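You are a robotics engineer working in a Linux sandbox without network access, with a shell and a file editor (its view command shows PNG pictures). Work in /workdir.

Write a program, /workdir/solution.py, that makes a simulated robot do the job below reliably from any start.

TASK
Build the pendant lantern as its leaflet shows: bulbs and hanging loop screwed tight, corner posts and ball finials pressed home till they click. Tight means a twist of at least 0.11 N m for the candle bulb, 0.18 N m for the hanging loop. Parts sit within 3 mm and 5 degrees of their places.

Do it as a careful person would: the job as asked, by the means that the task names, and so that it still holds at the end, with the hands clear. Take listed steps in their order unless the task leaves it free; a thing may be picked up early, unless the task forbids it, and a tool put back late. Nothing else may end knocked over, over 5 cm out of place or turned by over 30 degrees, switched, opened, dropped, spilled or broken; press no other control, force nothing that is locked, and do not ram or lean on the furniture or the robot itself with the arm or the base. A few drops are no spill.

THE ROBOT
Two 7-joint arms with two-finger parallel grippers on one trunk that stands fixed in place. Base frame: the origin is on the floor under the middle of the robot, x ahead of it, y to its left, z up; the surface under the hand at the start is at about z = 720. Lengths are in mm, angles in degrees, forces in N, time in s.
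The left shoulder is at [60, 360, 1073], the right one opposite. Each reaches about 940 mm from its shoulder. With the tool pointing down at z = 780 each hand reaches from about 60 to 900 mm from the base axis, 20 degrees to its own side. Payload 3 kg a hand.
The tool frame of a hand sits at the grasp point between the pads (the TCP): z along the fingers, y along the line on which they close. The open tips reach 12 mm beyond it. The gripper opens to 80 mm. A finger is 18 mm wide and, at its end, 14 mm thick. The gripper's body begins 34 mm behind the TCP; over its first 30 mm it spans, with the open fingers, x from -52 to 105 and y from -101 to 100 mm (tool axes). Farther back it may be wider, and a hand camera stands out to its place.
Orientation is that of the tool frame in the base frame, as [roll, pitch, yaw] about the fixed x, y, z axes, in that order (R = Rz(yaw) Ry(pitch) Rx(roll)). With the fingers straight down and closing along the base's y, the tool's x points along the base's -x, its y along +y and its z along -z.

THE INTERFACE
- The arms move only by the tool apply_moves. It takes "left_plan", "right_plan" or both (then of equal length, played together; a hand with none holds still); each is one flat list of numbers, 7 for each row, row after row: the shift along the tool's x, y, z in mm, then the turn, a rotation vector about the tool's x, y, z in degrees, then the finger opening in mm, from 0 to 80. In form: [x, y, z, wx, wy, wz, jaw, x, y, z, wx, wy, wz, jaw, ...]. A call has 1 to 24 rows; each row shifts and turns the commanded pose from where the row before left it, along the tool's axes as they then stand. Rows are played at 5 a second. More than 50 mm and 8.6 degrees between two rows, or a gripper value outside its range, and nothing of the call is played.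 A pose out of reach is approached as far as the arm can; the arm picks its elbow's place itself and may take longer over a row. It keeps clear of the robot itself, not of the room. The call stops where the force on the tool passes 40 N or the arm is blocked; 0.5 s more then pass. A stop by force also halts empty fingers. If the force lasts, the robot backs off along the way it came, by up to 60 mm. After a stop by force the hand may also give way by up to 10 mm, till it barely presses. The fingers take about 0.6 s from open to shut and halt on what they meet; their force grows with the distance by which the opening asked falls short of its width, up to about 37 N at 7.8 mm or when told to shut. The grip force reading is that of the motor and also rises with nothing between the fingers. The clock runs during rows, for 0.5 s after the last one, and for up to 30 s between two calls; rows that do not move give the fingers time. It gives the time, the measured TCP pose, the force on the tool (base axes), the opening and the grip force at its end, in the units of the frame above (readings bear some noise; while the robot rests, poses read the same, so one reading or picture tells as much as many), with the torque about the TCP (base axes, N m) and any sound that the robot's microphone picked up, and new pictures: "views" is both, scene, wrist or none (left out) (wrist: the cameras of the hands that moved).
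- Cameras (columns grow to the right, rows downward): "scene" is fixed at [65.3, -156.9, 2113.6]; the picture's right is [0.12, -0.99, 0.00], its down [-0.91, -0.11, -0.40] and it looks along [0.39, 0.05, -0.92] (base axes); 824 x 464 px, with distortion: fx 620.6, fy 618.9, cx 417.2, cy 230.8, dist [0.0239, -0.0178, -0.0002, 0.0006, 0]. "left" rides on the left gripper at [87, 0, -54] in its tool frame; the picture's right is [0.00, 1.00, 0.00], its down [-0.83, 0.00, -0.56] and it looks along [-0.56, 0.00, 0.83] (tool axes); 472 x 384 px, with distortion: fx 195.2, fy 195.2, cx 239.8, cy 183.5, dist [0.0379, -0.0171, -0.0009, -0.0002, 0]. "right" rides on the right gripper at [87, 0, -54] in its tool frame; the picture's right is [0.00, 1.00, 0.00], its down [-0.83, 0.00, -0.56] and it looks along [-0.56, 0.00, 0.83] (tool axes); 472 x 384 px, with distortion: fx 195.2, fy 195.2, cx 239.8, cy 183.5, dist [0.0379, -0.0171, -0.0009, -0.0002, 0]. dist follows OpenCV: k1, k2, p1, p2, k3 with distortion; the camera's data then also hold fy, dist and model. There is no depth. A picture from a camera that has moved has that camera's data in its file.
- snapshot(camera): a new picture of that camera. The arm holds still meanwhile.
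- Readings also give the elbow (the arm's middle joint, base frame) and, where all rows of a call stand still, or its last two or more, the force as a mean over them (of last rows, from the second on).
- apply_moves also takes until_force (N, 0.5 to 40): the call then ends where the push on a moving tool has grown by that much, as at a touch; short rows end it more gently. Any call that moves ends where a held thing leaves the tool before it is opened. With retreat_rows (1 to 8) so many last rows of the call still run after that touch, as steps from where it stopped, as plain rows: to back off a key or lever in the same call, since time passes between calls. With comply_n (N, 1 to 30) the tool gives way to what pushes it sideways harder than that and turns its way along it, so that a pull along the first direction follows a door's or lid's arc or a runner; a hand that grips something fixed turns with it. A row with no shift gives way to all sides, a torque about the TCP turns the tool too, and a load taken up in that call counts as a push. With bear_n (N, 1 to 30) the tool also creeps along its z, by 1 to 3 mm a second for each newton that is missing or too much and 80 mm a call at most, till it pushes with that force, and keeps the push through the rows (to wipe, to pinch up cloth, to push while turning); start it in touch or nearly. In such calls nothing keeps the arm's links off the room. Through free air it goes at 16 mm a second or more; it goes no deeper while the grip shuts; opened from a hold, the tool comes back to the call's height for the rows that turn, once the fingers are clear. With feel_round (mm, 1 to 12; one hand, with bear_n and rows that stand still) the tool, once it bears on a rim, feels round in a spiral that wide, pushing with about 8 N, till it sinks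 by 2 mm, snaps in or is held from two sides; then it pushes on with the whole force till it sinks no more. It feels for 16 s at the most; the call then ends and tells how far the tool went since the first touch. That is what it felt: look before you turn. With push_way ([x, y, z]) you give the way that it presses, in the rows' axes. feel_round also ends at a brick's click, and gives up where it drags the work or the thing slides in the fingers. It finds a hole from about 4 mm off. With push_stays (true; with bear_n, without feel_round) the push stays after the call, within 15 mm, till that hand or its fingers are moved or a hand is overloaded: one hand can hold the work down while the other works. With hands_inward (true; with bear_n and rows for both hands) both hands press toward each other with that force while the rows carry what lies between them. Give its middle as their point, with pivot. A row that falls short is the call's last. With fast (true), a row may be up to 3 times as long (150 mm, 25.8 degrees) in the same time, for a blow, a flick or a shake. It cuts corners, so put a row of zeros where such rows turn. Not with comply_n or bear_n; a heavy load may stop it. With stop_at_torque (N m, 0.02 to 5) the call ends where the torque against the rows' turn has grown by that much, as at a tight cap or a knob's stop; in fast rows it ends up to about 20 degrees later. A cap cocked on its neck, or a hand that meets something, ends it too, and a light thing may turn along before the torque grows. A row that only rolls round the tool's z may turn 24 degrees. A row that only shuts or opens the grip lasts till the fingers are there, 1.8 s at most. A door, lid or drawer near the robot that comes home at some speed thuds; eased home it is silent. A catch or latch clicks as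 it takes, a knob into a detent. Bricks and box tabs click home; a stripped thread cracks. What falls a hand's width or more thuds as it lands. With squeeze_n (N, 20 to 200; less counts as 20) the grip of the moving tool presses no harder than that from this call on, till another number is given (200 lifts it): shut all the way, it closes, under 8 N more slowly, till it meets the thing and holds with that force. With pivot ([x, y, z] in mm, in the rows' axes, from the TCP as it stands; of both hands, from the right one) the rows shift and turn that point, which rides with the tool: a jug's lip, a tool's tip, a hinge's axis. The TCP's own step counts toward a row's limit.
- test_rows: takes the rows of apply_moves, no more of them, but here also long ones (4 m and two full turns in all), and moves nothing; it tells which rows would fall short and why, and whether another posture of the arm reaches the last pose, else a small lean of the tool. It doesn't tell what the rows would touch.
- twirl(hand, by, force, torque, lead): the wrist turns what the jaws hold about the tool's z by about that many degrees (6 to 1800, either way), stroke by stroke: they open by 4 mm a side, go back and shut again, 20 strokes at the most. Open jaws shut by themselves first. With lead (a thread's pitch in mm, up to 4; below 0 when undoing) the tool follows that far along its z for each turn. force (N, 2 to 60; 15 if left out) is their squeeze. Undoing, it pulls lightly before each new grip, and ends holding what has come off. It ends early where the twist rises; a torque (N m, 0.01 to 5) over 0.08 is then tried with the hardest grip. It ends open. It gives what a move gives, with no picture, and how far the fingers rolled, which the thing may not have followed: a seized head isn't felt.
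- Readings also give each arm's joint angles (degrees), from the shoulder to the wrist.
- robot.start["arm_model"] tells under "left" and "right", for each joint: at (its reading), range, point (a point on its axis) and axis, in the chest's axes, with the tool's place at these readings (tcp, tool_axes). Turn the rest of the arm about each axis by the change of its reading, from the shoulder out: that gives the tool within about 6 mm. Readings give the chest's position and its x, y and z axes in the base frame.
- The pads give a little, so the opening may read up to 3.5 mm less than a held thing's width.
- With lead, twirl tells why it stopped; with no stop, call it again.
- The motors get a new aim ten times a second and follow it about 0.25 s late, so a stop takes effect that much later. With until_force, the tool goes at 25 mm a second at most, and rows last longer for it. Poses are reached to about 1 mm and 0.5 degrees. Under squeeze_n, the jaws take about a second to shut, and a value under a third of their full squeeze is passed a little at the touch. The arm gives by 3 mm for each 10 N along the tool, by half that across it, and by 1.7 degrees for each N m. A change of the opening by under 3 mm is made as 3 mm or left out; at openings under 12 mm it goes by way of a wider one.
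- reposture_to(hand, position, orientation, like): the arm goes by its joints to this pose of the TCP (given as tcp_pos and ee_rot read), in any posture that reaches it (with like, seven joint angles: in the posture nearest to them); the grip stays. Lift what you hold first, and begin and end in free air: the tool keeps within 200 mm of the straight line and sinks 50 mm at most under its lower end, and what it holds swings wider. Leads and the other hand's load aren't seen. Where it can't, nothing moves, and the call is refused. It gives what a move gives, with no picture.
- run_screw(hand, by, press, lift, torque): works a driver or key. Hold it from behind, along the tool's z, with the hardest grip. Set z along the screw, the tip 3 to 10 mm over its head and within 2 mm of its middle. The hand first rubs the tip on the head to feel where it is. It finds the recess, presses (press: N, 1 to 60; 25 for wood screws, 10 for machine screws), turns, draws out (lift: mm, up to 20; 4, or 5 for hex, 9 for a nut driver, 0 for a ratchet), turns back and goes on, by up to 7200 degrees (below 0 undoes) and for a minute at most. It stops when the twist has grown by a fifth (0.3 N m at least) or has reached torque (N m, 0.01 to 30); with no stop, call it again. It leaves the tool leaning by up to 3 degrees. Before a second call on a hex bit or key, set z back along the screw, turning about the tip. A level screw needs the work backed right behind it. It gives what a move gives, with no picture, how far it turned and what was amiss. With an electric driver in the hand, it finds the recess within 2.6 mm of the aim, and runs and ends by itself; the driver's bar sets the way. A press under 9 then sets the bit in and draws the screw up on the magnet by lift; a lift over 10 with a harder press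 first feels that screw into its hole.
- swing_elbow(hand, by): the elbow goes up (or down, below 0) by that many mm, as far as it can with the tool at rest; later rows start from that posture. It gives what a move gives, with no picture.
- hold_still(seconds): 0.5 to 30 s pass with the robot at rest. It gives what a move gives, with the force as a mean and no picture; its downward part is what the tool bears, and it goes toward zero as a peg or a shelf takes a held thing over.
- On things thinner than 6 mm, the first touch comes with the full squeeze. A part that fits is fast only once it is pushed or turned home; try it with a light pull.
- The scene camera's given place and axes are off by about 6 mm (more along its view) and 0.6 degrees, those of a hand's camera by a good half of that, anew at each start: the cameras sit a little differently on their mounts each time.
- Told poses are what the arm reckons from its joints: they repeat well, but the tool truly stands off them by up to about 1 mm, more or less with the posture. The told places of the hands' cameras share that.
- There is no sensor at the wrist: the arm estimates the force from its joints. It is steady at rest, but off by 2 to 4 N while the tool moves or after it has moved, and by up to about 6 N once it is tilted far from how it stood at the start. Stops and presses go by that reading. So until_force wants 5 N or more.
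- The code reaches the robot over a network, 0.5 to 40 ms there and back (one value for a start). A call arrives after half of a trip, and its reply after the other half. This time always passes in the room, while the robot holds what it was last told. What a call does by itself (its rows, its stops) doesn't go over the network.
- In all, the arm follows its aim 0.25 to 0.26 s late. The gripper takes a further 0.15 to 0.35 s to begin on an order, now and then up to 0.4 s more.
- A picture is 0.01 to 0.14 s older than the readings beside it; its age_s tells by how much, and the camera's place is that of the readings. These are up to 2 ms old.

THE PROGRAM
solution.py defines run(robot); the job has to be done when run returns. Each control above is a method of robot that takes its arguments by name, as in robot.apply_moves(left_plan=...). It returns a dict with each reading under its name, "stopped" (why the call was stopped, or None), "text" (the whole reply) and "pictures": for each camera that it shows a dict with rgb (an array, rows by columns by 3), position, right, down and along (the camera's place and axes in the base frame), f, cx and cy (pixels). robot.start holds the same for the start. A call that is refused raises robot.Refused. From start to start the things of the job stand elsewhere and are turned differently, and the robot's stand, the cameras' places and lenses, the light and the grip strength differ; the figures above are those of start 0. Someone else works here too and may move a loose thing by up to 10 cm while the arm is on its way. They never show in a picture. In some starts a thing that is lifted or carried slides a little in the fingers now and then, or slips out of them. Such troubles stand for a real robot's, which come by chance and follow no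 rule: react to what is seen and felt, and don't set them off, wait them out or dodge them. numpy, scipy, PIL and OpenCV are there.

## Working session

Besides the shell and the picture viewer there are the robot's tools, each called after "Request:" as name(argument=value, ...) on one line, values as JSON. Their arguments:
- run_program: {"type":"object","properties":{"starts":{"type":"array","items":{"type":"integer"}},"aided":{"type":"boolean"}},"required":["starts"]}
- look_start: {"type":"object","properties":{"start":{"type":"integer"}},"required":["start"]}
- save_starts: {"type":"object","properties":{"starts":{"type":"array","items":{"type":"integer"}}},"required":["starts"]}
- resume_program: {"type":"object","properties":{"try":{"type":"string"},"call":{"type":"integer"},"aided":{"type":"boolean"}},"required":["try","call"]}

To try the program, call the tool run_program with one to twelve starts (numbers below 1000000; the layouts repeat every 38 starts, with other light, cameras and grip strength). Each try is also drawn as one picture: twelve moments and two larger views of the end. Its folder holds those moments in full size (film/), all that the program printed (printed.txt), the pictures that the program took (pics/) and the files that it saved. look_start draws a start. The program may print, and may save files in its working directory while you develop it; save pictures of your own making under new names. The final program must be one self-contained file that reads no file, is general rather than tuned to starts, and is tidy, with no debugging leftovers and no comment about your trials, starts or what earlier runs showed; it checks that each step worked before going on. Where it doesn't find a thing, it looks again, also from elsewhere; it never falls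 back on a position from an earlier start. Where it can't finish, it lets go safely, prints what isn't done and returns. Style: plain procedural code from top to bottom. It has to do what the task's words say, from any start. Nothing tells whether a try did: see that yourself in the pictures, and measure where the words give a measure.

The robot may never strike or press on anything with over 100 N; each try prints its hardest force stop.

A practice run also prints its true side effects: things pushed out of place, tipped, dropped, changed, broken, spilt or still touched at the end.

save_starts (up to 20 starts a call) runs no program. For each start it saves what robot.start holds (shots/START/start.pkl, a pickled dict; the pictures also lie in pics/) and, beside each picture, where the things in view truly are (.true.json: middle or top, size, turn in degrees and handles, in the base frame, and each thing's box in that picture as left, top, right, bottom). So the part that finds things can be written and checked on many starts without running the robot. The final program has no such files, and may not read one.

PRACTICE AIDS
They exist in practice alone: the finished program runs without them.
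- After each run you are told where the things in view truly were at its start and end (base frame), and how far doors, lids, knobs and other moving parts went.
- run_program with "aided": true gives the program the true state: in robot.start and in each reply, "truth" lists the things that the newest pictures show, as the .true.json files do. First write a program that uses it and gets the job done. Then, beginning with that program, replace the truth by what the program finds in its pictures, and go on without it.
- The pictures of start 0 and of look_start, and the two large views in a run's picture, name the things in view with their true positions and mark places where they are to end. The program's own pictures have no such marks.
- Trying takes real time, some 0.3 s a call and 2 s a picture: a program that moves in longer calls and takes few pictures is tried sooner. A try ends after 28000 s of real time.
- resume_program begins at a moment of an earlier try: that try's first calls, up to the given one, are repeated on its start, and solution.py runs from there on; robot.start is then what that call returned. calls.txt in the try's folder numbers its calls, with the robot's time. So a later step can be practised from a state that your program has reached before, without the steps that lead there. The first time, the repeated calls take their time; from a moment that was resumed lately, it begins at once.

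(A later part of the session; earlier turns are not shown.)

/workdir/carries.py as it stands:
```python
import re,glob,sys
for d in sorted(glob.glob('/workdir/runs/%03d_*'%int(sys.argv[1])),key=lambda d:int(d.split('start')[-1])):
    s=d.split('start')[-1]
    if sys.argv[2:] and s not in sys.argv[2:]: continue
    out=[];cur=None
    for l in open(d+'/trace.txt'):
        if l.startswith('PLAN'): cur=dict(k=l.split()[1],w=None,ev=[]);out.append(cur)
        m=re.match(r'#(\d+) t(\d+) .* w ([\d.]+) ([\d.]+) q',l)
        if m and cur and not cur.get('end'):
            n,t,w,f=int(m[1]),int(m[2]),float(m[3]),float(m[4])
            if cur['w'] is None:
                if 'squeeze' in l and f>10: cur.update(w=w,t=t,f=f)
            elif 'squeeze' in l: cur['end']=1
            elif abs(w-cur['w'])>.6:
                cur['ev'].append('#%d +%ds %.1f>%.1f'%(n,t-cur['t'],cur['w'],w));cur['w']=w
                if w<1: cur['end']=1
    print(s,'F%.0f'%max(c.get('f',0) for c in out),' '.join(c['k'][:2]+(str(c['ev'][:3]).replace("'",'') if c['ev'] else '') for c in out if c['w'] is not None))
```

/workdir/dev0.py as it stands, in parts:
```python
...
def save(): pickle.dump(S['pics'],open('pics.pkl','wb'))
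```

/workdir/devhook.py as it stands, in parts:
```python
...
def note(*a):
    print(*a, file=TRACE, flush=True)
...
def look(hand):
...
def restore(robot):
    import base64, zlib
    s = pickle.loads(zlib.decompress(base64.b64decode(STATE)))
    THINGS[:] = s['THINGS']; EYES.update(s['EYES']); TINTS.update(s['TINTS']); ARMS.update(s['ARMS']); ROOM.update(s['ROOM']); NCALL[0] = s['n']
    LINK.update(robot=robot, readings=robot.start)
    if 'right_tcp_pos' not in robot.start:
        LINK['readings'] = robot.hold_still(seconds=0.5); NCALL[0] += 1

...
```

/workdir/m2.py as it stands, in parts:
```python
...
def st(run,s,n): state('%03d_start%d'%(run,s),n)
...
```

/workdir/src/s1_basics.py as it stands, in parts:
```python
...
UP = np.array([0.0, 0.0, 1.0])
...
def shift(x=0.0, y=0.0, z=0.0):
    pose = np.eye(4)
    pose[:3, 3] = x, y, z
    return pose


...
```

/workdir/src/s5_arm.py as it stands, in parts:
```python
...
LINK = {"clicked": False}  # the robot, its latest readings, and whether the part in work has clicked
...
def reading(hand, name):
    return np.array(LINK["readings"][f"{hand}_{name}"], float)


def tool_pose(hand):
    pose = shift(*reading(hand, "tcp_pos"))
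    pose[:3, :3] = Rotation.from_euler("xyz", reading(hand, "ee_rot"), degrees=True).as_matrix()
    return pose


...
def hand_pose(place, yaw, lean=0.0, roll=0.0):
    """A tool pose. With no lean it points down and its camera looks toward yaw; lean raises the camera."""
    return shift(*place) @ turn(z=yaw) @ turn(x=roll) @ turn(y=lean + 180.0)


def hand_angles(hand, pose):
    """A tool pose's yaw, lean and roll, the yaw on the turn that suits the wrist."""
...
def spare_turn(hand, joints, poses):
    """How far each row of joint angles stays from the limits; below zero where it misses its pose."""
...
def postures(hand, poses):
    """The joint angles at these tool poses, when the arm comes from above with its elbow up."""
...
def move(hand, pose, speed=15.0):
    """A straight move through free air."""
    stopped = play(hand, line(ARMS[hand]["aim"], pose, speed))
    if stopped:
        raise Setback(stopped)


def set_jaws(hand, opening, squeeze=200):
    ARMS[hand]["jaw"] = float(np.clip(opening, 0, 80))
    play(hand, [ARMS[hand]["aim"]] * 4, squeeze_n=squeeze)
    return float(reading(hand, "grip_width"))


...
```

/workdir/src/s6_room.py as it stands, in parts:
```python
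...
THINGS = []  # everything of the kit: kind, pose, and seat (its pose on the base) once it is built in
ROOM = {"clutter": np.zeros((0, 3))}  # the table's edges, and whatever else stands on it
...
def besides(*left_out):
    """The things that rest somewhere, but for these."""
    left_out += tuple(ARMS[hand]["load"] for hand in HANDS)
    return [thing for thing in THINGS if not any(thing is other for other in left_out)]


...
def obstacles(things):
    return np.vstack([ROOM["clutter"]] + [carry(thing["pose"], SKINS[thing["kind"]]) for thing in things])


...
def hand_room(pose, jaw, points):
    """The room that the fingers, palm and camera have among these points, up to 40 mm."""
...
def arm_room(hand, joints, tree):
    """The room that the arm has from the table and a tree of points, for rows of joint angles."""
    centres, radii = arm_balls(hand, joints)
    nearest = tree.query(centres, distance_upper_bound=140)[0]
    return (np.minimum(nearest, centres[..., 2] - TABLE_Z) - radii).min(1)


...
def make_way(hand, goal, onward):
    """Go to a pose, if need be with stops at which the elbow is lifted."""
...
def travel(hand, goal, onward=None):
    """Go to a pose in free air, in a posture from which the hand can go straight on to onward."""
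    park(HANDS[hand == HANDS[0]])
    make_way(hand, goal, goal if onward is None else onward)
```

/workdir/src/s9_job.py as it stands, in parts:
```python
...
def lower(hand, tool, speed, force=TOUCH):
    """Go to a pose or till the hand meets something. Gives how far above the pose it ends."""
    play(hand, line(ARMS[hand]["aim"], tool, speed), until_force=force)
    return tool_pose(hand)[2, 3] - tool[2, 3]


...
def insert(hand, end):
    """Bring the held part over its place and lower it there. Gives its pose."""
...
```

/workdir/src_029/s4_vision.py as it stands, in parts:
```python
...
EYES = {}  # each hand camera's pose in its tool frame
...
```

```bash
cd /workdir; cat src/s8_plan.py; cat devhook.py; cat mk.sh sb.sh seg.sh ev.sh
```

```text
# ---------------------------------------------------------------- planning

MIDDLE = np.zeros((1, 2))
# The leaflet's steps. Heights are those of a part's foot over the table: where it meets what takes it,
# how low the hand brings it, and where it ends. It is gripped so far up its axis, standing and lying.
STEPS = {
    "cup": dict(places=STEMS, mouth=90, low=50, seat=22, standing=[12], lying=[6]),
    "sleeve": dict(places=STEMS, mouth=90, low=34.5, seat=34.2, standing=[45, 52], lying=[45, 35]),
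    "bulb": dict(places=STEMS, mouth=90, low=82.5, seat=75.3, standing=[56], lying=[42, 50, 34]),
    "post": dict(places=CORNERS, mouth=30.3, low=10, seat=8.5, standing=[166], lying=[166, 135, 105, 75]),
    "roof": dict(places=MIDDLE, mouth=203.5, low=183.5, seat=183.5, standing=[52], lying=[42]),
    "finial": dict(places=CORNERS, mouth=203.5, low=196, seat=194, standing=[19], lying=[14]),
    "collar": dict(places=MIDDLE, mouth=254.5, low=235.5, seat=235.5, standing=[12], lying=[6]),
    "loop": dict(places=MIDDLE, mouth=254.5, low=253.5, seat=247.5, standing=[43], lying=[8]),
}
# How the tool may lean from the axis of a standing and of a lying part, and what that costs.
LEANS = {0: 0, 15: 1.5, 25: 3, 35: 4, 45: 5, -15: 2.5, -25: 4}
SIDE_LEANS = {-45: 0, -35: 1, -55: 1, -70: 2, -90: 1, -110: 2, -130: 3, 90: 1, 75: 1, 65: 2, 105: 2, 120: 2, 135: 3}
LIFT = 45.0


def tool_for(kind, pose, grip):
    """The tool pose for a grip on a resting thing, raised as far as the finger tips need."""
    tool, floor = pose @ inverse(grip), carry(pose, SHAPES[kind]["corners"])[:, 2].min()
    floor = floor + 1 if floor > TABLE_Z + 4 else TABLE_Z
    lowest = carry(tool, [(x, 0, z) for x in (-9, 9) for z in (-7, 12)])[:, 2].min()
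    return shift(z=max(floor + 1.6 - lowest, 0)) @ tool


def usable(kind, pose, ways):
    """The grips for those of these (cost, tool pose) pairs that come from above and keep the palm off the thing."""
    tools = [(cost, tool_for(kind, pose, inverse(tool) @ pose)) for cost, tool in ways if tool[2, 2] < -0.4]
    return [(cost, inverse(tool) @ pose) for cost, tool in tools if hand_room(tool, 80, carry(pose, SKINS[kind])) > 1]


def grips(kind, pose):
    """The ways to grip a resting thing across its axis: (cost, its pose in the tool frame)."""
    if lies(pose):
        spins, leans, heights = (90, 270), SIDE_LEANS, STEPS[kind]["lying"]
    else:
        spins, leans, heights = range(0, 360, {"post": 90, "loop": 180}.get(kind, 15)), LEANS, STEPS[kind]["standing"]
    return usable(kind, pose, [(cost + 2 * rank, pose @ hand_pose((0, 0, height), spin, lean)) for spin in spins
                               for lean, cost in leans.items() for rank, height in enumerate(heights)])


def rough_grips(kind, pose):
    """These and further grips, good enough for moving a thing aside."""
    ways = []
    if lies(pose):
        along = heading(pose[:3, 2])
        ways += [(carry(pose, height * UP), along, off) for height in STEPS[kind]["lying"] for off in range(-30, 31, 10)]
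        ways += [(middle_of(kind, pose), along + 90, off) for off in range(-20, 21, 10)]
    elif kind == "loop":
        ways += [(carry(pose, STEPS[kind]["standing"][0] * UP), heading(pose[:3, 0]), off) for off in range(-40, 41, 10)]
    tools = [(4 + (abs(lean) + 2 * abs(off) + 4 * abs(roll)) / 10, hand_pose(place, yaw + off + side, lean, roll))
             for place, yaw, off in ways for side in (0, 180) for roll in (0, -14, 14)
             for lean in (-25, -15, 0, 15, 25, 30, 35, 40, 45, 55)]
    return grips(kind, pose) + [(cost, grip) for cost, grip in usable(kind, pose, tools) if span(kind, grip) < 58]


def span(kind, grip):
    """How far the fingers must open to pass a thing in this grip."""
    points = carry(grip, SKINS[kind])
    return 2 * np.abs(points[(np.linalg.norm(points[:, ::2], axis=1) < 25) & (points[:, 2] < 13), 1]).max(initial=5)


def strain(hand, tools, jaws, rise, points):
    """For each tool pose, how tight it is to stand there and to rise from there; infinite where the arm can't."""
    keys = np.column_stack([np.round(tools, 2).reshape(-1, 16), np.round(np.divide(jaws, 4))]) + 0.0
    _, first, again = np.unique(keys, axis=0, return_index=True, return_inverse=True)
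    tools, jaws, costs = np.array(tools)[first], np.array(jaws)[first], np.full(len(first), np.inf)
    near = points[np.linalg.norm(points[:, :2] - tools[0, :2, 3], axis=1) < 210]
    rooms = np.array([40.0 * (stretch(hand, tool[:3, 3]) < 910) for tool in tools])
    for up in np.linspace(0, rise, 4):
        for i in np.flatnonzero(rooms > 1):
            rooms[i] = min(rooms[i], hand_room(shift(z=up) @ tools[i], jaws[i], near))
    free = rooms > 1
    if free.any():
        both = np.concatenate([tools[free], shift(z=rise) @ tools[free]])
        joints = postures(hand, both)
        spare = spare_turn(hand, joints, both).reshape(2, -1).min(0)
        arm = arm_room(hand, joints, cKDTree(points)).reshape(2, -1).min(0)
        tight = 15 / rooms[free] + 40 / np.maximum(spare, 1) + 40 / np.maximum(arm, 1)
        costs[free] = np.where((spare > 2) & (arm > 3), tight, np.inf)
    return costs[again.ravel()]


def takes(kind, pose, ways, points):
    """Those of these ways to grip a thing in which a hand can take it up: (cost, hand, grip, opening)."""
    tools, jaws = [pose @ inverse(grip) for _, grip in ways], [span(kind, grip) + 6 for _, grip in ways]
    return [(cost + more, hand, grip, jaw) for hand in HANDS if ways
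            for (cost, grip), jaw, more in zip(ways, jaws, strain(hand, tools, jaws, LIFT, points)) if more < np.inf]


def carries(kind, pose, taken, ends, rise, points):
    """The ways to bring a thing, so taken, to one of these poses, the easiest first: (cost, hand, grip, end)."""
    found = []
    for hand in HANDS:
        pairs = [(cost, grip, jaw, end) for cost, which, grip, jaw in taken if which == hand for end in ends]
        if pairs:
            tools = [tool_for(kind, end, grip) if end[2, 3] < TABLE_Z + 25 else end @ inverse(grip) for _, grip, _, end in pairs]
            costs = strain(hand, tools, [pair[2] for pair in pairs], rise, points)
            found += [(cost + more + angle(pose[:3, :3] @ grip[1, :3], end[:3, :3] @ grip[1, :3]) / 200, hand, grip, end)
                      for (cost, grip, _, end), more in zip(pairs, costs) if more < np.inf]
    return sorted(found, key=lambda way: way[0])


def carries_to_seat(kind, pose, place, points):
    step = STEPS[kind]
    low = the("base")["pose"] @ shift(*place, step["low"])
    ends = [low @ turn(z=degrees) for degrees in range(0, 360, 90 if kind in ("post", "roof") else 15)]
    taken = takes(kind, pose, grips(kind, pose), points)
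    return carries(kind, pose, taken, ends, step["mouth"] - step["low"] + 15, points)


def outlook(thing):
    """The obstacles that there will be when it is this thing's turn."""
    kinds = list(STEPS)[:list(STEPS).index(thing["kind"]) + 1]
    built = [{"kind": kind, "pose": the("base")["pose"] @ shift(*place, STEPS[kind]["seat"])}
             for kind in kinds for place in seat_order(kind)]
    return obstacles(built[:-1] + [other for other in besides(thing) if other["kind"] not in kinds])


def seat_order(kind):
    """A step's places, the one farthest from the shoulder nearest to the rack first."""
    return sorted(STEPS[kind]["places"], key=lambda place: -stretch("left", carry(the("base")["pose"], (*place, 0))))


def free_spots(thing):
    """Places on the table with room to set a thing down, the roomy and near ones first."""
    grid = table_grid(20.0, TABLE_Z).reshape(-1, 3)
    radius = 45 if thing["kind"] == "post" else SHAPES[thing["kind"]]["radius"]
    grid = grid[within_table(grid) > radius + 25]
    room = cKDTree(obstacles(besides(thing))[:, :2]).query(grid[:, :2])[0] - radius
    far = np.array([min(stretch(hand, place) for hand in HANDS) for place in grid])
    worth = np.minimum(room, 50) - 0.05 * np.linalg.norm(grid - thing["pose"][:3, 3], axis=1) - 0.2 * np.maximum(far - 620, 0)
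    spots = []
    for i in np.argsort(-worth):
        if room[i] > 8 and len(spots) < 12 and all(np.linalg.norm(grid[i] - spot) > 70 for spot in spots):
            spots.append(grid[i])
    return spots


def resting_places(thing, place):
    """Groups of like poses in which a thing can be set down on its way to its place, the handiest first."""
    kind, tree = thing["kind"], cKDTree(obstacles(besides(thing))[:, :2])
    if kind == "post":
        stops = [the("base")["pose"] @ shift(*corner, STEPS[kind]["low"]) for corner in CORNERS if (corner != place).any()]
        stops += [rack["pose"] @ shift(x, 0, RACK_FLOOR) for rack in every("rack") for x in RACK_SLOTS]
        yield from ([stop @ turn(z=degrees) for degrees in range(0, 360, 90)] for stop in stops
                    if all(apart(stop, post["pose"]) > 20 for post in every(kind)))
    for spot, rest in itertools.product(free_spots(thing), ways_to_rest(kind)):
        ends = [shift(*spot[:2]) @ turn(z=degrees) @ rest for degrees in range(0, 360, 45)]
        yield [end for end in ends if tree.query(carry(end, SKINS[kind])[:, :2])[0].min() > 8
               and within_table(carry(end, SKINS[kind])).min() > 0]


def carries_aside(thing, place):
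    """Ways to set a thing down where it can be taken to its place from."""
    kind, now = thing["kind"], obstacles(besides(thing))
    later = now if kind == "post" else outlook(thing)
    taken, found = sorted(takes(kind, thing["pose"], rough_grips(kind, thing["pose"]), now), key=lambda way: way[0]), []
    for ends in filter(None, resting_places(thing, place)):
        fitting = (way for way in taken if hand_room(tool_for(kind, ends[0], way[2]), way[3], now[:0]) > 1)
        ways = carries(kind, thing["pose"], list(itertools.islice(fitting, 12)), ends, LIFT, now)
        for end in ends:
            way = next((way for way in ways if way[3] is end), None)
            onward = way and carries_to_seat(kind, end, place, later)
            if onward:
                found.append((way[0] + onward[0][0], *way[1:]))
        if len(found) > 5:
            break
    return sorted(found, key=lambda way: way[0])

# ---- development logging
import pickle, time, traceback
np.set_printoptions(precision=1, suppress=True, linewidth=250)
LOG = []
NCALL = [0]
TRACE = open('trace.txt', 'w')
def desc(T):
    return '%s tilt %.1f dir %.0f yaw %.1f' % (T[:3, 3], angle(T[:3, 2], UP), heading(T[:3, 2]), heading(T[:3, 0]))
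def note(*a):
    print(*a, file=TRACE, flush=True)
_command = command
def command(name, **a):
    h = a.get('hand') or ('left' if 'left_plan' in a else 'right')
    NCALL[0] += 1
    try:
        r = _command(name, **a)
    except Setback as e:
        note('#%d REFUSED' % NCALL[0], e); raise
    opts = {k: v for k, v in a.items() if not k.endswith('_plan') and k not in ('hand', 'position', 'orientation', 'like')}
    extra = {k: v for k, v in r.items() if not k.startswith(('left_', 'right_', 'chest', 'left joints', 'right joints')) and k not in ('text', 'time', 'truth', 'pictures', 'stopped') and not k.startswith('stopped')}
    note('#%d t%.0f %s %s' % (NCALL[0], r['time'], h[0], name if name != 'apply_moves' else len(a[h + '_plan']) // 7), opts or '', reading(h, 'tcp_pos'), hand_angles(h, tool_pose(h)), 'F', reading(h, 'force'), 'w', r[h + '_grip_width'], r[h + '_finger_force'], 'q', reading(h, 'joint angles').round().astype(int), r['stopped'] or '', extra or '')
    return r
def look(hand):
    settle(hand)
    NCALL[0] += 1
    r = LINK["robot"].snapshot(camera=hand)
    picture = r["pictures"][hand]
    rec = dict(picture, hand=hand, tag=NCALL[0], read={k: v for k, v in LINK['readings'].items() if k not in ('pictures', 'text', 'truth')}, eyes=dict(EYES), tints=dict(TINTS), things=[dict(t) for t in THINGS], truth=r.get('truth'), load={h: next((i for i, t in enumerate(THINGS) if t is ARMS[h]['load']), None) for h in HANDS}, who=[f.name for f in traceback.extract_stack()[-4:-1]])
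    with open('pics.pkl', 'ab') as f: pickle.dump(rec, f)
    note('#%d look %d' % (NCALL[0], len(LOG)), rec['who']); LOG.append(r.get('truth'))
    t = ARMS[hand]['load']
    if t is not None:
        P = tool_pose(hand) @ t['grip']; m = middle_of(t['kind'], P); tr = true_near(TN.get(t['kind'], t['kind']), m)
        if tr: note('   held', t['kind'], 'true-belief in tool', (tr[0] - m) @ tool_pose(hand)[:3, :3], 'tilt %.1f/%.1f' % (angle(P[:3, 2], UP), tr[1]))
    return make_view(picture, hand, tool_pose(hand), float(reading(hand, "grip_width")))
def true_near(name, p):
    ts = [t for t in (LOG[-1] or []) if name in t['name']]
    if ts:
        t = min(ts, key=lambda t: np.linalg.norm(np.array(t['centre']) - p)); return t['centre'], t['tilt'], t['yaw']
def checkpoint(name=''):
    pickle.dump(dict(THINGS=THINGS, TINTS=TINTS, EYES=EYES, ARMS=ARMS, ROOM={k: v for k, v in ROOM.items() if k != 'backdrops' or name in ('scanned', 'surveyed')}, FAILED=FAILED, n=NCALL[0], read={k: v for k, v in LINK['readings'].items() if k not in ('pictures', 'text', 'truth')}), open('state_%d.pkl' % NCALL[0], 'wb'))
    note('CHECKPOINT', NCALL[0], name)
def restore(robot):
    import base64, zlib
    s = pickle.loads(zlib.decompress(base64.b64decode(STATE)))
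    THINGS[:] = s['THINGS']; EYES.update(s['EYES']); TINTS.update(s['TINTS']); ARMS.update(s['ARMS']); ROOM.update(s['ROOM']); NCALL[0] = s['n']
    LINK.update(robot=robot, readings=robot.start)
    if 'right_tcp_pos' not in robot.start:
        LINK['readings'] = robot.hold_still(seconds=0.5); NCALL[0] += 1

TN = {'base': 'lantern base', 'roof': 'lantern roof'}
_fit = fit
def fit(form, pose, views, *a, **k):
    p, ag = _fit(form, pose, views, *a, **k)
    who = [f.name for f in traceback.extract_stack()[-7:-1]]
    if 'locate' not in who and 'identify' not in who:
        kind = next((n for n, f in SHAPES.items() if f is form), '?')
        m = carry(p, form['middle']); t = true_near(TN.get(kind, kind), m)
        tr = 'ERR %s tilt %.1f/%.1f' % (m - t[0], angle(p[:3, 2], UP), t[1]) if t and np.linalg.norm(m - t[0]) < 30 else ''
        note('   fit', kind, [w for w in who if w not in ('<genexpr>', 'fit_resting', 'fit_either_way')][-1], 'moved', m - carry(pose, form['middle']), turn_between(pose, p), 'agree %.2f' % ag, tr)
    return p, ag

_run = run
def run(robot):
    if "STATE" in globals():
        restore(robot); build(globals().get('UNSURE', False)); withdraw()
    else:
        _run(robot)
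_peck_in = peck_in
def peck_in(hand, tool, depth, pecks):
    n = NCALL[0]; ok = _peck_in(hand, tool, depth, pecks)
    note('   PECKS', ARMS[hand]['load']['kind'], (NCALL[0] - n + 1) // 3, ok); return ok
_identify = identify
def identify(kind, cloud, views):
    n = len(THINGS); _identify(kind, cloud, views)
    note('IDENTIFY', kind, cloud.mean(0), len(cloud), len(views), desc(THINGS[-1]['pose']) if len(THINGS) > n else None, true_near(TN.get(kind, kind), cloud.mean(0)))
#!/bin/bash
# usage: mk.sh [state.pkl|-] extra files...
cd /workdir
st=$1; shift
cat src/s*.py > solution.py
if [ "$st" != "-" ]; then python3 -c "
import base64,zlib,sys
print('STATE=%r'%base64.b64encode(zlib.compress(open('$st','rb').read())))" >> solution.py; fi
cat devhook.py "$@" >> solution.py
python3 -m py_compile solution.py
#!/bin/bash
# sb.sh run [starts]: setbacks
r=$(printf %03d $1); shift
for d in $(if [ $# = 0 ]; then ls -dv runs/${r}_*; else for s in "$@"; do echo runs/${r}_start$s; done; fi); do
echo "== $d: $(awk '/^#/{n=$1} /^SETBACK/{s=$0; sub(/ \[.*/,"",s); print n, substr(s,9,48)}' $d/trace.txt | sed 's/the //g' | tr '\n' ';')"; done
#!/bin/bash
# seg.sh run start from to [width]: trace lines between call numbers
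awk -v a=$3 -v b=$4 '/^#/{n=substr($1,2)+0} n>=a&&n<=b' /workdir/runs/$(printf %03d $1)_start$2/trace.txt | grep -v ' [rl] 1  ' | sed "s/ q \[[^]]*\]//; s/stopped in row//; s/([a-z]* hand): the force on the tool changed by as much as was asked[^{]*/FORCE /; s/{'until_force': /uf/; s/{'squeeze_n': 200}/jaw/; s/\(look [0-9]*\) .*/\1/; s/  */ /g; s/\[ /[/g; s/ \]/]/g" | cut -c1-${5:-200}
#!/bin/bash
# events only
d=${1:-$(ls -d /workdir/runs/* | tail -1)}
grep -v '^#\|stroke\|CHECKPOINT' $d/trace.txt | sed 's/  */ /g; s/\[ /[/g; s/ \]/]/g' | cut -c1-${2:-170}
```

```bash
cd /workdir; ./sb.sh 30; python3 carries.py 30
```

```text
== runs/030_start3: #74 hand met something on its way to loop;#125 hand met something on its way to loop;#176 hand met something on its way to loop;#226 hand met something on its way to loop;#277 hand met something on its way to loop;#327 hand met something on its way to loop;
== runs/030_start5: 
== runs/030_start7: #634 post does not go onto its place;#637 left hand fell short;#640 left hand fell short;#643 stopped in row 3 (left hand): force on t;#646 left hand fell short;#649 left hand fell short;
== runs/030_start8: #474 left hand fell short;#477 post slipped out of fingers;#520 base is not to be seen;#561 base is not to be seen;#602 base is not to be seen;#907 left hand fell short;
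== runs/030_start9: #115 a cup is no longer where it was;#537 post slipped out of fingers;#759 no hand has room over finial;#801 no hand has room over finial;#842 no hand has room over finial;#882 no hand has room over finial;#923 no hand has room over finial;#965 no hand has room over finial;
== runs/030_start10: #84 a cup is no longer where it was;#372 lantern is no longer where it was;#592 post slipped out of fingers;#701 fingers did not close on post;#761 lantern is no longer where it was;#823 lantern is no longer where it was;#886 lantern is no longer where it was;
== runs/030_start11: #117 stopped in row 6 (right hand): held thing le;#118 cup slipped out of fingers;#381 lantern is no longer where it was;#434 hand met something on its way to bulb;#636 post does not sit right;#836 post does not go onto its place;#896 something is in way of setting post down;#956 something is in way of setting post down;#1016 something is in way of setting post down;#1076 something is in way of setting post down;#1136 something is in way of setting post down;
== runs/030_start15: #576 finial slipped out of fingers;#754 finial slipped out of fingers;#898 hand met something on its way to loop;#948 hand met something on its way to loop;#998 hand met something on its way to loop;
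== runs/030_start16: #128 no cup is within reach;#171 no cup is within reach;#212 no cup is within reach;#252 no cup is within reach;#294 no cup is within reach;#335 no cup is within reach;
== runs/030_start17: #351 hand met something on its way to bulb;#400 hand met something on its way to bulb;#449 hand met something on its way to bulb;#497 hand met something on its way to bulb;#545 hand met something on its way to bulb;#594 hand met something on its way to bulb;
== runs/030_start18: #460 post slipped out of fingers;#560 stopped in row 6 (left hand): force on t;#629 something is in way of setting post down;#708 something is in way of setting post down;#866 lantern is no longer where it was;#869 post slipped out of fingers;
== runs/030_start19: #713 post slipped out of fingers;#756 no post is within reach;#796 no post is within reach;#836 no post is within reach;#876 no post is within reach;#917 no post is within reach;
3 F0 
5 F45 cu cu cu sl sl sl bu bu bu bu po po po po ro fi fi fi fi co lo
7 F31 co cu cu cu sl sl sl bu bu bu bu po po po[#499 +2s 12.0>4.8]
8 F33 cu cu cu sl sl sl bu bu bu po[#428 +2s 12.0>11.1, #474 +61s 11.1>12.0]
9 F42 lo cu cu cu sl sl sl bu bu bu po po[#534 +2s 12.0>5.0, #537 +5s 5.0>0.0] po po po po ro fi
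10 F31 fi cu cu cu sl sl sl bu bu bu bu po po[#592 +6s 11.9>0.0] po po po po po po po po ro fi fi fi fi co lo
11 F28 lo cu cu[#117 +2s 38.5>28.6, #118 +3s 28.6>0.0] cu cu sl sl sl bu bu bu bu bu po po[#702 +1s 12.1>5.1, #751 +51s 5.1>5.7, #769 +72s 5.7>4.8]
15 F30 cu cu cu sl sl sl bu bu bu po po po po ro fi[#576 +1s 17.2>0.0] fi fi fi fi[#754 +7s 16.8>0.0] fi fi co lo lo
16 F29 cu cu
17 F42 cu cu cu sl sl sl bu
18 F39 co cu cu cu sl sl sl bu bu bu po po[#460 +7s 12.0>0.0] po[#511 +2s 12.0>5.0, #514 +9s 5.0>6.1, #518 +13s 6.1>5.1] po[#779 +1s 12.0>11.2]
19 F30 cu cu cu sl sl sl bu bu bu bu po po po po[#637 +1s 11.9>11.2, #640 +10s 11.2>5.4, #644 +13s 5.4>6.1]
```

```bash
cd /workdir; ./seg.sh 30 3 62 78 260; ./seg.sh 30 15 885 902 260; ls runs/030_start3; sed -n 70,76p runs/030_start3/calls.txt | cut -c1-300; cat m2.py
```

```text
#62 look 17
#63 t100 r 12 [700.6 -62.5 876.3] [110.2 10. 0.1] F [-0.2 1.4 0.1] w 80.1 0.0 
#65 look 18
#66 t104 r 12 [702.8 -59. 875.8] [190.1 10.1 0.2] F [0.7 -1.5 0.7] w 80.1 0.0 
#68 look 19
 fit base calibrate moved [2.2 1.6 0.] [-0. -0. 0.2] agree 0.83 ERR [0.8 -0.2 1.] tilt 0.0/0.0
 fit base take_stock moved [-0.3 -0.3 0.] [-0. -0. -0.2] agree 0.77 ERR [0.6 -0.5 1.] tilt 0.0/0.0
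CHECKPOINT 68 scanned
CHECKPOINT 68 surveyed
PLAN loop right [886.9 -126.4 735.] tilt 103.6 dir -71 yaw 18.6 pick [178.6 25. -14.] to [643.3 -510. 734.8] [70. 25. -14.]
#69 t137 r 10 [894.1 -148. 781.7] [178.7 25. -13.9] F [0.3 -0.7 1.2] w 66.0 0.0 
#71 look 20
 fit loop look_again moved [-0.7 1.7 0.] [-0.1 -3.4 0.8] agree 0.65 
 fit loop look_again moved [-1.1 3.5 -0.] [-0. 9.5 -2.3] agree 0.17 
#72 t139 r 4 jaw [894.2 -148.3 780.8] [178.7 25. -13.9] F [-0.3 0. 0.8] w 55.9 0.0 
#74 t142 r 8 uf10.0} [894.6 -146.6 760.6] [175. 24.8 -13.9] F [0.1 0.4 3.3] w 55.9 0.1 5 FORCE 
SETBACK the hand met something on its way to the loop ['build', 'clear_ahead', 'transfer', 'take', 'close_on']
#75 t143 r 4 jaw [894.4 -146.6 760.8] [175. 24.9 -14.] F [1. 0.2 2.] w 55.9 0.1 
#76 t144 r 3 [893.7 -146.7 780.8] [175. 25. -14.] F [0.3 -1.1 0.7] w 55.9 0.0 
#77 t146 l 4 jaw [379.7 559.4 1079.9] [30.1 -0. 0.2] F [1.4 -0.4 -1.7] w 80.1 0.0 
#78 t151 r 24 [477.4 -478.9 1037.9] [-0.3 24.5 0.2] F [1.9 0.9 -0.5] w 55.9 0.0 
#886 t1771 l 8 uf10.0} [461.8 -178.7 736.1] [-22.3 -15.1 0.] F [0.8 0.4 0.3] w 67.9 0.2 
#887 t1772 l 4 jaw [461.8 -178.6 736.2] [-22.3 -15.1 0.] F [0.7 0.1 0.] w 49.9 29.0 
#888 t1774 l 6 [461.5 -177.9 780.5] [-22.3 -15.1 0.] F [0.3 0.7 -2.2] w 49.9 29.4 
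#889 t1776 l 7 [460.8 -51.7 781.2] [-44.9 -15.1 0.9] F [-0.4 -0.8 -1.3] w 49.9 28.8 
#890 t1779 l 12 uf7.0} [460.5 -51.5 736.5] [-45.2 -15. 0.9] F [0.2 0.5 -1.] w 49.9 28.7 
#891 t1781 l 4 jaw [460.5 -51.5 736.5] [-45.2 -15. 0.9] F [0.1 0.4 -0.2] w 67.9 0.1 
#892 t1782 l 6 [460.3 -50.8 780.9] [-45.2 -15. 0.9] F [-0.8 1. -1.7] w 67.9 0.0 
PLAN loop left [476.5 -33.5 734.8] tilt 103.6 dir -135 yaw -45.0 pick [-135. 58.6 -0.] to [614.6 -171.7 973.5] [-87.5 -45. 0.]
#893 t1791 l 22 [471.2 -39.5 780.8] [-135.3 58.8 -0.2] F [-2.2 -0.1 -0.8] w 51.1 0.0 
#895 look 169
 fit loop look_again moved [-0.7 -1.6 0.] [-0.1 2.2 -0.5] agree 0.73 
 fit loop look_again moved [-0.8 -2.2 0.] [0. -3.1 0.7] agree 0.09 
#896 t1794 l 4 jaw [471. -39.6 780.8] [-135.3 58.8 -0.2] F [-2.2 -0.2 -0.7] w 51.1 0.0 
#898 t1796 l 8 uf10.0} [469.3 -40.3 740.8] [-133.1 58.5 -0.2] F [-0.4 0.6 0.9] w 51.1 0.0 8 FORCE 
SETBACK the hand met something on its way to the loop ['build', 'build_in', 'bring', 'transfer', 'take', 'close_on']
#899 t1798 r 4 jaw [378.9 -559.8 1080.2] [-30.1 -0.3 0.2] F [0.1 0.5 -0.7] w 80.0 0.0 
#900 t1799 l 4 jaw [469.4 -40.2 741.] [-133. 58.7 -0.2] F [-0.9 0.4 1.] w 51.1 0.0 
#901 t1800 l 3 [469.3 -40.8 760.7] [-133. 58.7 -0.2] F [-1. 0.9 -2.3] w 51.1 0.0 
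#902 t1806 l 24 [383.8 480.3 1039.3] [9.8 7.1 -0.4] F [0.1 -1.2 -1.8] w 51.1 0.1 
calls.txt
film
film.png
pics
pics.pkl
printed.txt
solution.py
state_116.pkl
state_168.pkl
state_218.pkl
state_269.pkl
state_319.pkl
state_68.pkl
trace.txt
70 137.6 s apply_moves
71 137.6 s snapshot
72 139.4 s apply_moves
73 140.1 s apply_moves
74 141.7 s apply_moves
75 143.0 s apply_moves
76 144.2 s apply_moves
import os,glob;os.environ["OPENBLAS_NUM_THREADS"]="1"
for f in sorted(glob.glob('/workdir/src/s*.py'))+['/workdir/devlib.py']: exec(compile(open(f).read(),f,'exec'))
class Fake:
    Refused=KeyError
    def __init__(s,n): s.start=pickle.load(open(f'/workdir/shots/{n}/start.pkl','rb'))
def truth(s):
    import json
    d={}
    for f in glob.glob(f'/workdir/shots/{s}/pics/*.true.json'):
        for t in json.load(open(f))['things']: d[(t['name'],tuple(t['centre']))]=t
    return list(d.values())
def state(run,n):
    d=rundir(run);connect(Fake(int(d.split('start')[-1].split('_')[0])%38 if int(d.split('start')[-1].split('_')[0])%38<20 else 0))
    s=pickle.load(open(f'{d}/state_{n}.pkl','rb'))
    THINGS[:] = s['THINGS']; EYES.update(s['EYES']); TINTS.update(s['TINTS']); ARMS.update(s['ARMS']); ROOM.update(s['ROOM'])
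    if 'table' in s['ROOM']: ROOM['edges']=ConvexHull(ROOM['table']).equations
    LINK['readings']=s.get('read') or [r for r in records(d+'/pics.pkl') if r['tag']<=n][-1]['read']
def rundir(run): return glob.glob('/workdir/runs/%03d_*'%run)[0] if isinstance(run,int) else '/workdir/runs/'+run
def recs(run,s):
    connect(Fake(s%38 if s%38<20 else 0));return records('/workdir/runs/%03d_start%d/pics.pkl'%(run,s))
def st(run,s,n): state('%03d_start%d'%(run,s),n)
def at(R,n): return next(i for i,r in enumerate(R) if r['tag']>=n)
def shown(rec,kinds=None,size=480,full=True,things=None):
    v=scene(rec)
    if things is not None: THINGS[:]=things
    items=[(SHAPES[t['kind']],v['tool']@t['grip'] if t is ARMS[v['hand']]['load'] else t['pose']) for t in THINGS if kinds is None or t['kind'] in kinds]
    im=overlay(v,items,size=size,full=full);cv2.putText(im,'#%d'%rec['tag'],(3,15),0,.5,(0,0,255),1);return im
```

```bash
cd /workdir; ./seg.sh 30 17 344 351 260 | grep -v fit; ./seg.sh 30 11 427 434 260| grep -v fit; grep -h "uf\|until_force': 10" runs/0{2[0-9],30}_*/trace.txt | python3 -c "
import sys,re
rows=[]
for l in sys.stdin:
    m=re.findall(r'\[([^\]]*)\]',l)
    if len(m)<3: continue
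    p=[float(x) for x in m[0].split()];a=[float(x) for x in m[1].split()]
    if a[1]>30 and p[2]<775: rows.append((a[1],a[2],p[2],'stopped' in l))
for r in sorted(set(rows)): print(r)
"
```

```text
#345 look 65
 SEAT bulb [-0.3 -0.4 1.1] 0.95
CHECKPOINT 345 bulb
PLAN bulb right [832.1 -85. 740.] tilt 96.1 dir -73 yaw 16.7 pick [106.7 -0. -14.] to [610. -140. 740.6] [134.8 -0.9 -13.9]
#346 t667 r 11 [841.3 -117.3 781.1] [106.5 0.2 -13.9] F [-2. 0.7 -0.2] w 47.2 0.1 
#348 look 66
#349 t669 r 4 jaw [841.3 -117.3 781.2] [106.5 0.2 -13.9] F [-2. 0.8 -0.2] w 47.2 0.0 
#351 t672 r 8 uf10.0} [841.8 -116.7 741.7] [106.5 -2.3 -13.8] F [-3.8 -0.3 7.7] w 47.5 0.8 
SETBACK the hand met something on its way to the bulb ['build', 'build_in', 'bring', 'transfer', 'take', 'close_on']
#427 t830 l 19 [379.7 560.4 1079.9] [30. 0.2 -0.1] F [0.6 -0.5 -0.7] w 80.1 0.1 
#428 t835 r 24 [855.8 -193.5 780.6] [142.7 -0.1 -13.8] F [-0.4 0.8 -0.2] w 48.0 0.1 
#431 look 93
#432 t838 r 4 jaw [855.9 -193.5 780.9] [142.6 -0.1 -13.8] F [-0.5 0.5 0.] w 48.0 0.0 
#434 t841 r 8 uf10.0} [856.2 -193.9 740.6] [143.2 0.4 -14.] F [-2.4 -0.2 1.5] w 48.0 0.3 8 FORCE 
SETBACK the hand met something on its way to the bulb ['build', 'build_in', 'bring', 'transfer', 'take', 'close_on']
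(30.1, -0.2, 736.9, False)
(32.2, 0.1, 737.1, False)
(32.9, 0.0, 736.5, False)
(33.7, -0.1, 737.0, False)
(35.0, 0.0, 736.2, False)
(40.0, 0.0, 736.0, False)
(42.5, 0.1, 736.7, False)
(42.8, 0.1, 736.1, False)
(43.0, 0.3, 736.8, False)
(44.1, -0.3, 735.9, False)
(44.8, -0.1, 736.3, False)
(45.2, -0.2, 735.4, False)
(45.2, -0.1, 736.1, False)
(45.9, -0.1, 736.9, False)
(47.6, 0.2, 736.6, False)
(49.4, -0.0, 735.8, False)
(50.0, -0.1, 736.0, False)
(57.3, 0.1, 739.5, True)
(57.8, -0.3, 740.1, True)
(57.8, 0.0, 739.8, True)
(58.5, -0.2, 740.8, True)
```

```bash
cd /workdir; ls runs/030_start3/film runs/030_start17/film; python3 -c "
from PIL import Image
import glob
f=sorted(glob.glob('runs/030_start3/film/*'));print([Image.open(x).size for x in f])"
```

```text
runs/030_start17/film:
00_0s.png
01_24s.png
02_81s.png
03_140s.png
04_179s.png
05_225s.png
06_337s.png
07_428s.png
08_544s.png
09_702s.png
10_987s.png
11_1132s.png

runs/030_start3/film:
00_0s.png
01_18s.png
02_36s.png
03_81s.png
04_100s.png
05_153s.png
06_181s.png
07_242s.png
08_308s.png
09_420s.png
10_513s.png
11_597s.png
[(640, 400), (640, 400), (640, 400), (640, 400), (640, 400), (640, 400), (640, 400), (640, 400), (640, 400), (640, 400), (640, 400), (640, 400)]
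```

```bash
cd /workdir; python3 -c "
from PIL import Image
import glob
fs=['runs/030_start3/film/04_100s.png','runs/030_start3/film/05_153s.png','runs/030_start17/film/05_225s.png','runs/030_start17/film/06_337s.png']
W=Image.new('RGB',(1280,800))
for i,f in enumerate(fs): W.paste(Image.open(f),((i%2)*640,(i//2)*400))
W.save('v/a.png')"; ls runs | head -30; ls v | head -80
```

```text
002_start0
003_start13
004_start2
005_start13
006_start13
007_start13
008_start13
009_start13
010_start13
011_start13
012_start13
013_start13
014_start13
015_start13
016_start13
017_start13
018_start13
019_start13
020_start13
021_start13
022_start2
023_start0
023_start1
023_start10
023_start3
023_start4
023_start5
023_start6
023_start7
023_start8
a.png
b.png
m0.png
m1.png
world0.pkl
world1.pkl
world10.pkl
world2.pkl
world5.pkl
world6.pkl
world7.pkl
world8.pkl
world9.pkl
```

View /workdir/v/a.png

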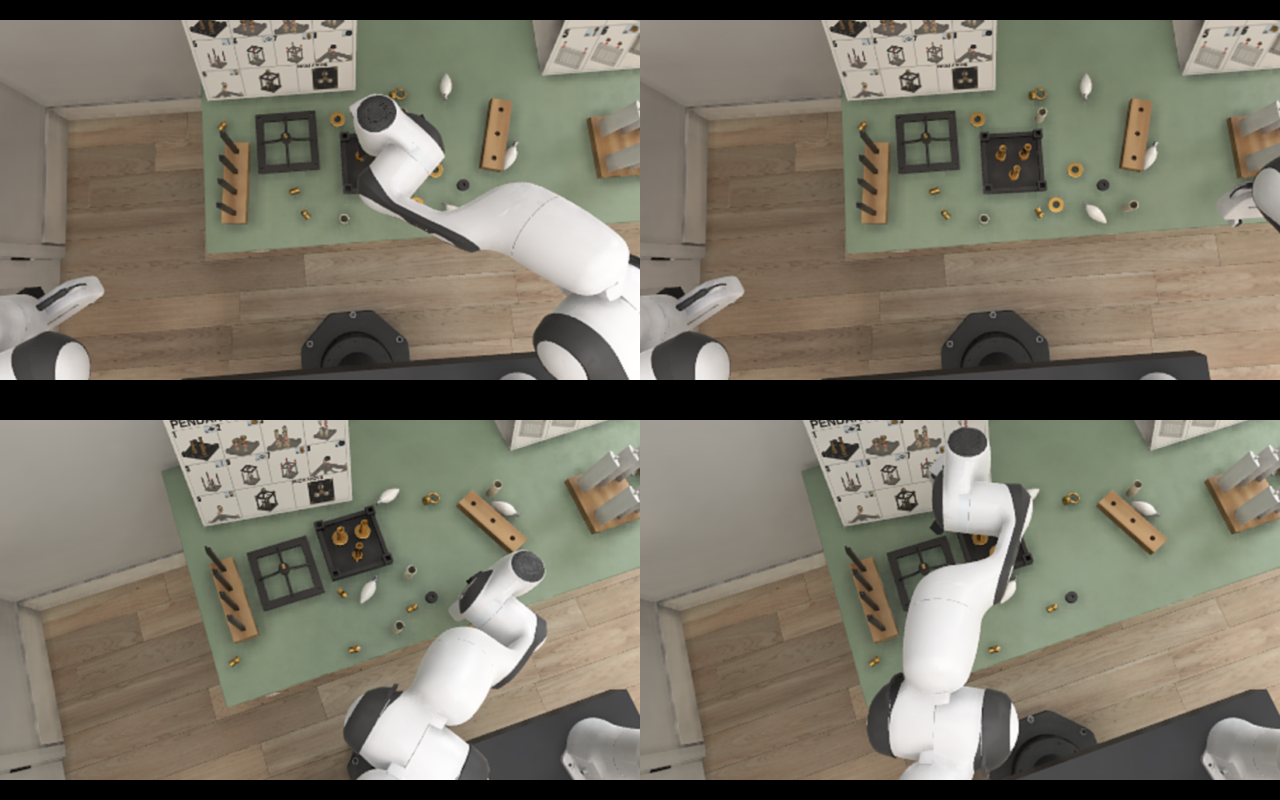

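```bash
cd /workdir; cat > x1.py <<'E'
from m2 import *
st(30,3,68)
for t in THINGS: print(t['kind'],t['pose'][:3,3].round())
print(ROOM['edges'])
for p in [(560,-560,780),(600,-580,780)]:
  for yaw in (180,135,90,-135,-90):
    T=[hand_pose(p,yaw,l,r) for l,r in ((60,0),(70,0),(70,20),(70,-20))]
    J=postures('right',T);print(p,yaw,spare_turn('right',J,np.array(T)).round(),[round(hand_room(shift(z=-40)@t,0,obstacles(besides()))) for t in T],arm_room('right',J,cKDTree(obstacles(besides()))).round())
E
python3 x1.py
```

```text
base [702. -58. 720.]
roof [778. 172. 720.]
block [ 752. -404.  720.]
rack [669. 315. 720.]
post [698. 313. 728.]
post [753. 308. 728.]
post [585. 323. 728.]
post [641. 317. 728.]
bulb [ 725. -452.  740.]
bulb [ 573. -234.  743.]
bulb [ 947. -292.  730.]
sleeve [ 553. -354.  720.]
sleeve [546.  34. 720.]
sleeve [ 824. -147.  720.]
cup [ 667. -227.  720.]
cup [ 575. -164.  720.]
cup [832.  27. 720.]
loop [ 887. -126.  735.]
collar [ 620. -298.  720.]
finial [559. 125. 728.]
finial [ 568. -112.  728.]
finial [639. 148. 728.]
finial [849. 341. 728.]
[[   -0.    -1.  -850.]
 [    1.    -0. -1140.]
 [   -1.     0.   490.]
 [   -0.     1.  -400.]]
(560, -560, 780) 180 [-24. -26. -42. -48.] [15, 8, -27, -27] [ 15. -25. -32.  19.]
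(560, -560, 780) 135 [-13. -16.  -1. -40.] [15, 8, -27, -27] [ 17. -22.  26. -33.]
(560, -560, 780) 90 [42. 43. 51. 27.] [15, 8, -27, -27] [52. 20. 20. 17.]
(560, -560, 780) -135 [40. 41. 25. 51.] [9, 8, -27, -27] [80. 59. 56. 56.]
(560, -560, 780) -90 [50. 44. 44. 41.] [-1, -1, -27, -27] [ -4.  -2.  19. -22.]
(600, -580, 780) 180 [-23. -25. -35. -45.] [15, 8, -27, -27] [ 14. -25. -32.  15.]
(600, -580, 780) 135 [ -9. -13.  -0. -34.] [15, 8, -27, -27] [ 15. -24.  18. -32.]
(600, -580, 780) 90 [40. 39. 45. 25.] [15, 5, -27, -27] [67. 37. 46. 26.]
(600, -580, 780) -135 [39. 38. 25. 45.] [-1, -1, -27, -27] [46. 53. 56. 42.]
(600, -580, 780) -90 [43. 37. 38. 33.] [-1, -1, -27, -27] [-36. -36. -21. -44.]
```

```bash
cd /workdir; cat > probe.py <<'E'
def run(robot):
    restore(robot)
    h='right'; p=np.array([560.,-620.,780.])
    travel(h,hand_pose(p+100*UP,90,0)); set_jaws(h,0)
    travel(h,hand_pose(p,90,60))
    for l,r in ((55,0),(60,0),(65,0),(70,0),(65,8),(65,-8),(65,4),(65,-4)):
        move(h,hand_pose(p,90,l,r),8)
        lower(h,hand_pose(p-48*UP,90,l,r),1.2,6)
        note('PROBE',l,r,tool_pose(h)[2,3],hand_angles(h,tool_pose(h)),reading(h,'force'),LINK['readings'][h+'_wrist_torque'])
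        move(h,hand_pose(p,90,l,r),8)
    travel(h,hand_pose((600,-120,1100),-90,0))
    set_jaws(h,40)
    for yaw in (-90,-45,0,45,90):
        move(h,hand_pose((600,-120,1100),yaw,0))
        if yaw==-90: make_way('left',hand_pose((600,100,1090),-90,110),hand_pose((600,100,1090),-90,110)) if False else None
        if yaw==-90:
            g=hand_pose((600,70,1080),-90,-50)
            make_way('left',g,g)
        look('left')
E
./mk.sh runs/030_start3/state_68.pkl probe.py; python3 - <<'E'
import os;os.chdir('/workdir')
import sys;sys.path.insert(0,'.')
from m2 import *
st(30,3,68)
for lean in (-50,-60,110,120):
  for yaw in (-90,90):
    g=hand_pose((600,70,1080),yaw,lean);c=g@EYES['left'];print(yaw,lean,g[:3,2].round(2),c[:3,3].round(),c[:3,2].round(2),spare_turn('left',postures('left',[g]),g[None]))
E
```

```text
-90 -50 [ 0.   -0.77 -0.64] [ 599.  165. 1050.] [ 0.  -1.  -0.1] [56.2]
90 -50 [ 0.    0.77 -0.64] [ 601.  -25. 1050.] [-0.   1.  -0.1] [-12.]
-90 -60 [ 0.   -0.87 -0.5 ] [ 599.  159. 1034.] [ 0.   -1.    0.08] [55.05]
90 -60 [ 0.    0.87 -0.5 ] [ 601.  -19. 1034.] [-0.    1.    0.08] [-10.75]
-90 110 [-0.    0.94  0.34] [ 599.   -9. 1141.] [ 0.    0.97 -0.25] [31.99]
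90 110 [-0.   -0.94  0.34] [ 601.  149. 1141.] [-0.   -0.97 -0.25] [53.04]
-90 120 [-0.    0.87  0.5 ] [ 599.  -19. 1126.] [ 0.    1.   -0.08] [35.08]
90 120 [-0.   -0.87  0.5 ] [ 601.  159. 1126.] [-0.   -1.   -0.08] [50.64]
```

```bash
cd /workdir; sed -i 's/g=hand_pose((600,70,1080),-90,-50)/g=hand_pose((600,35,1175),-90,-60)/' probe.py; ./mk.sh runs/030_start3/state_68.pkl probe.py
```

```text
(no output)
```

Request:
resume_program(try="030_start3", call=68, aided=true)

```text
start 3: the program ran to its end; ended at 214 s after 53 calls; force stops 0; side effects: none; picture: runs/031_start3/film.png
truly, at the start (base frame, mm): lantern base middle [701.0, -58.0, 765.0], turned 89.0 degrees; drip cup middle [667.0, -227.0, 726.0], turned 23.0 degrees; candle sleeve middle [553.0, -353.0, 747.0], turned 7.0 degrees; drip cup middle [575.0, -164.0, 726.0], turned -176.0 degrees; candle sleeve middle [546.0, 35.0, 747.0], turned 62.0 degrees; drip cup middle [832.0, 28.0, 726.0], turned -72.0 degrees; candle sleeve middle [824.0, -146.0, 747.0], turned 77.0 degrees; lantern roof middle [779.0, 173.0, 756.0], turned -90.0 degrees; crown collar middle [619.0, -298.0, 726.0], turned 50.0 degrees; candle bulb middle [689.0, -433.0, 736.0], turned 78.0 degrees; candle bulb middle [901.0, -283.0, 736.0], turned -84.0 degrees; candle bulb middle [544.0, -263.0, 736.0], turned 151.0 degrees; corner post middle [586.0, 324.0, 825.0], turned -95.0 degrees; ball finial middle [555.0, -117.0, 729.0], turned -62.0 degrees; corner post middle [642.0, 319.0, 825.0], turned -95.0 degrees; ball finial middle [570.0, 135.0, 729.0], turned 141.0 degrees
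truly, at the end (base frame, mm): lantern base middle [701.0, -58.0, 765.0], turned 89.0 degrees; drip cup middle [667.0, -227.0, 726.0], turned 23.0 degrees; candle sleeve middle [553.0, -353.0, 747.0], turned 7.0 degrees; drip cup middle [575.0, -164.0, 726.0], turned -176.0 degrees; candle sleeve middle [546.0, 35.0, 747.0], turned 62.0 degrees; drip cup middle [832.0, 28.0, 726.0], turned -72.0 degrees; candle sleeve middle [824.0, -146.0, 747.0], turned 77.0 degrees; lantern roof middle [779.0, 173.0, 756.0], turned -90.0 degrees; crown collar middle [619.0, -298.0, 726.0], turned 50.0 degrees; candle bulb middle [689.0, -433.0, 736.0], turned 78.0 degrees; candle bulb middle [901.0, -283.0, 736.0], turned -84.0 degrees; candle bulb middle [544.0, -263.0, 736.0], turned 151.0 degrees; corner post middle [586.0, 324.0, 825.0], turned -95.0 degrees; ball finial middle [555.0, -117.0, 729.0], turned -62.0 degrees; corner post middle [642.0, 319.0, 825.0], turned -95.0 degrees; ball finial middle [570.0, 135.0, 729.0], turned 141.0 degrees
```

```bash
cd /workdir; grep PROBE runs/031_start3/trace.txt; python3 - <<'E'
from PIL import Image
import glob
fs=sorted(glob.glob('/workdir/runs/031_start3/pics/*left*.png'))[-5:];print(fs)
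W=Image.new('RGB',(1500,1000))
for i,f in enumerate(fs): W.paste(Image.open(f).crop((115,20,365,270)).resize((500,500),Image.LANCZOS),((i%3)*500,(i//3)*500))
W.save('/workdir/v/a.png')
E
```

```text
PROBE 55 0 737.4 [90.  54.9 -0.2] [-0.4  0.6  6.4] [0.87, -0.07, -0.07]
PROBE 60 0 743.3 [90.  60.1  0. ] [0.8 2.3 3.5] [0.41, 0.06, 0.08]
PROBE 65 0 748.3 [90.2 64.5  0. ] [1.2 0.4 3.9] [0.73, 0.17, -0.31]
PROBE 70 0 754.2 [89.7 70.2 -0. ] [1.1 0.7 4.8] [0.72, -0.02, -0.32]
PROBE 65 8 750.8 [90.3 65.1  7.9] [-0.2  0.7  2.8] [0.73, 0.12, -0.02]
PROBE 65 -8 751.0 [89.7 65.2 -7.8] [0.8 1.1 5.6] [0.89, 0.08, -0.25]
PROBE 65 4 749.5 [90.3 64.8  4.1] [0.8 1.8 4.4] [0.74, 0.04, -0.07]
PROBE 65 -4 749.7 [89.7 65.1 -3.9] [0.6 1.2 5.6] [0.67, 0.07, -0.14]
['/workdir/runs/031_start3/pics/133_left.png', '/workdir/runs/031_start3/pics/137_left.png', '/workdir/runs/031_start3/pics/140_left.png', '/workdir/runs/031_start3/pics/143_left.png', '/workdir/runs/031_start3/pics/146_left.png']
```

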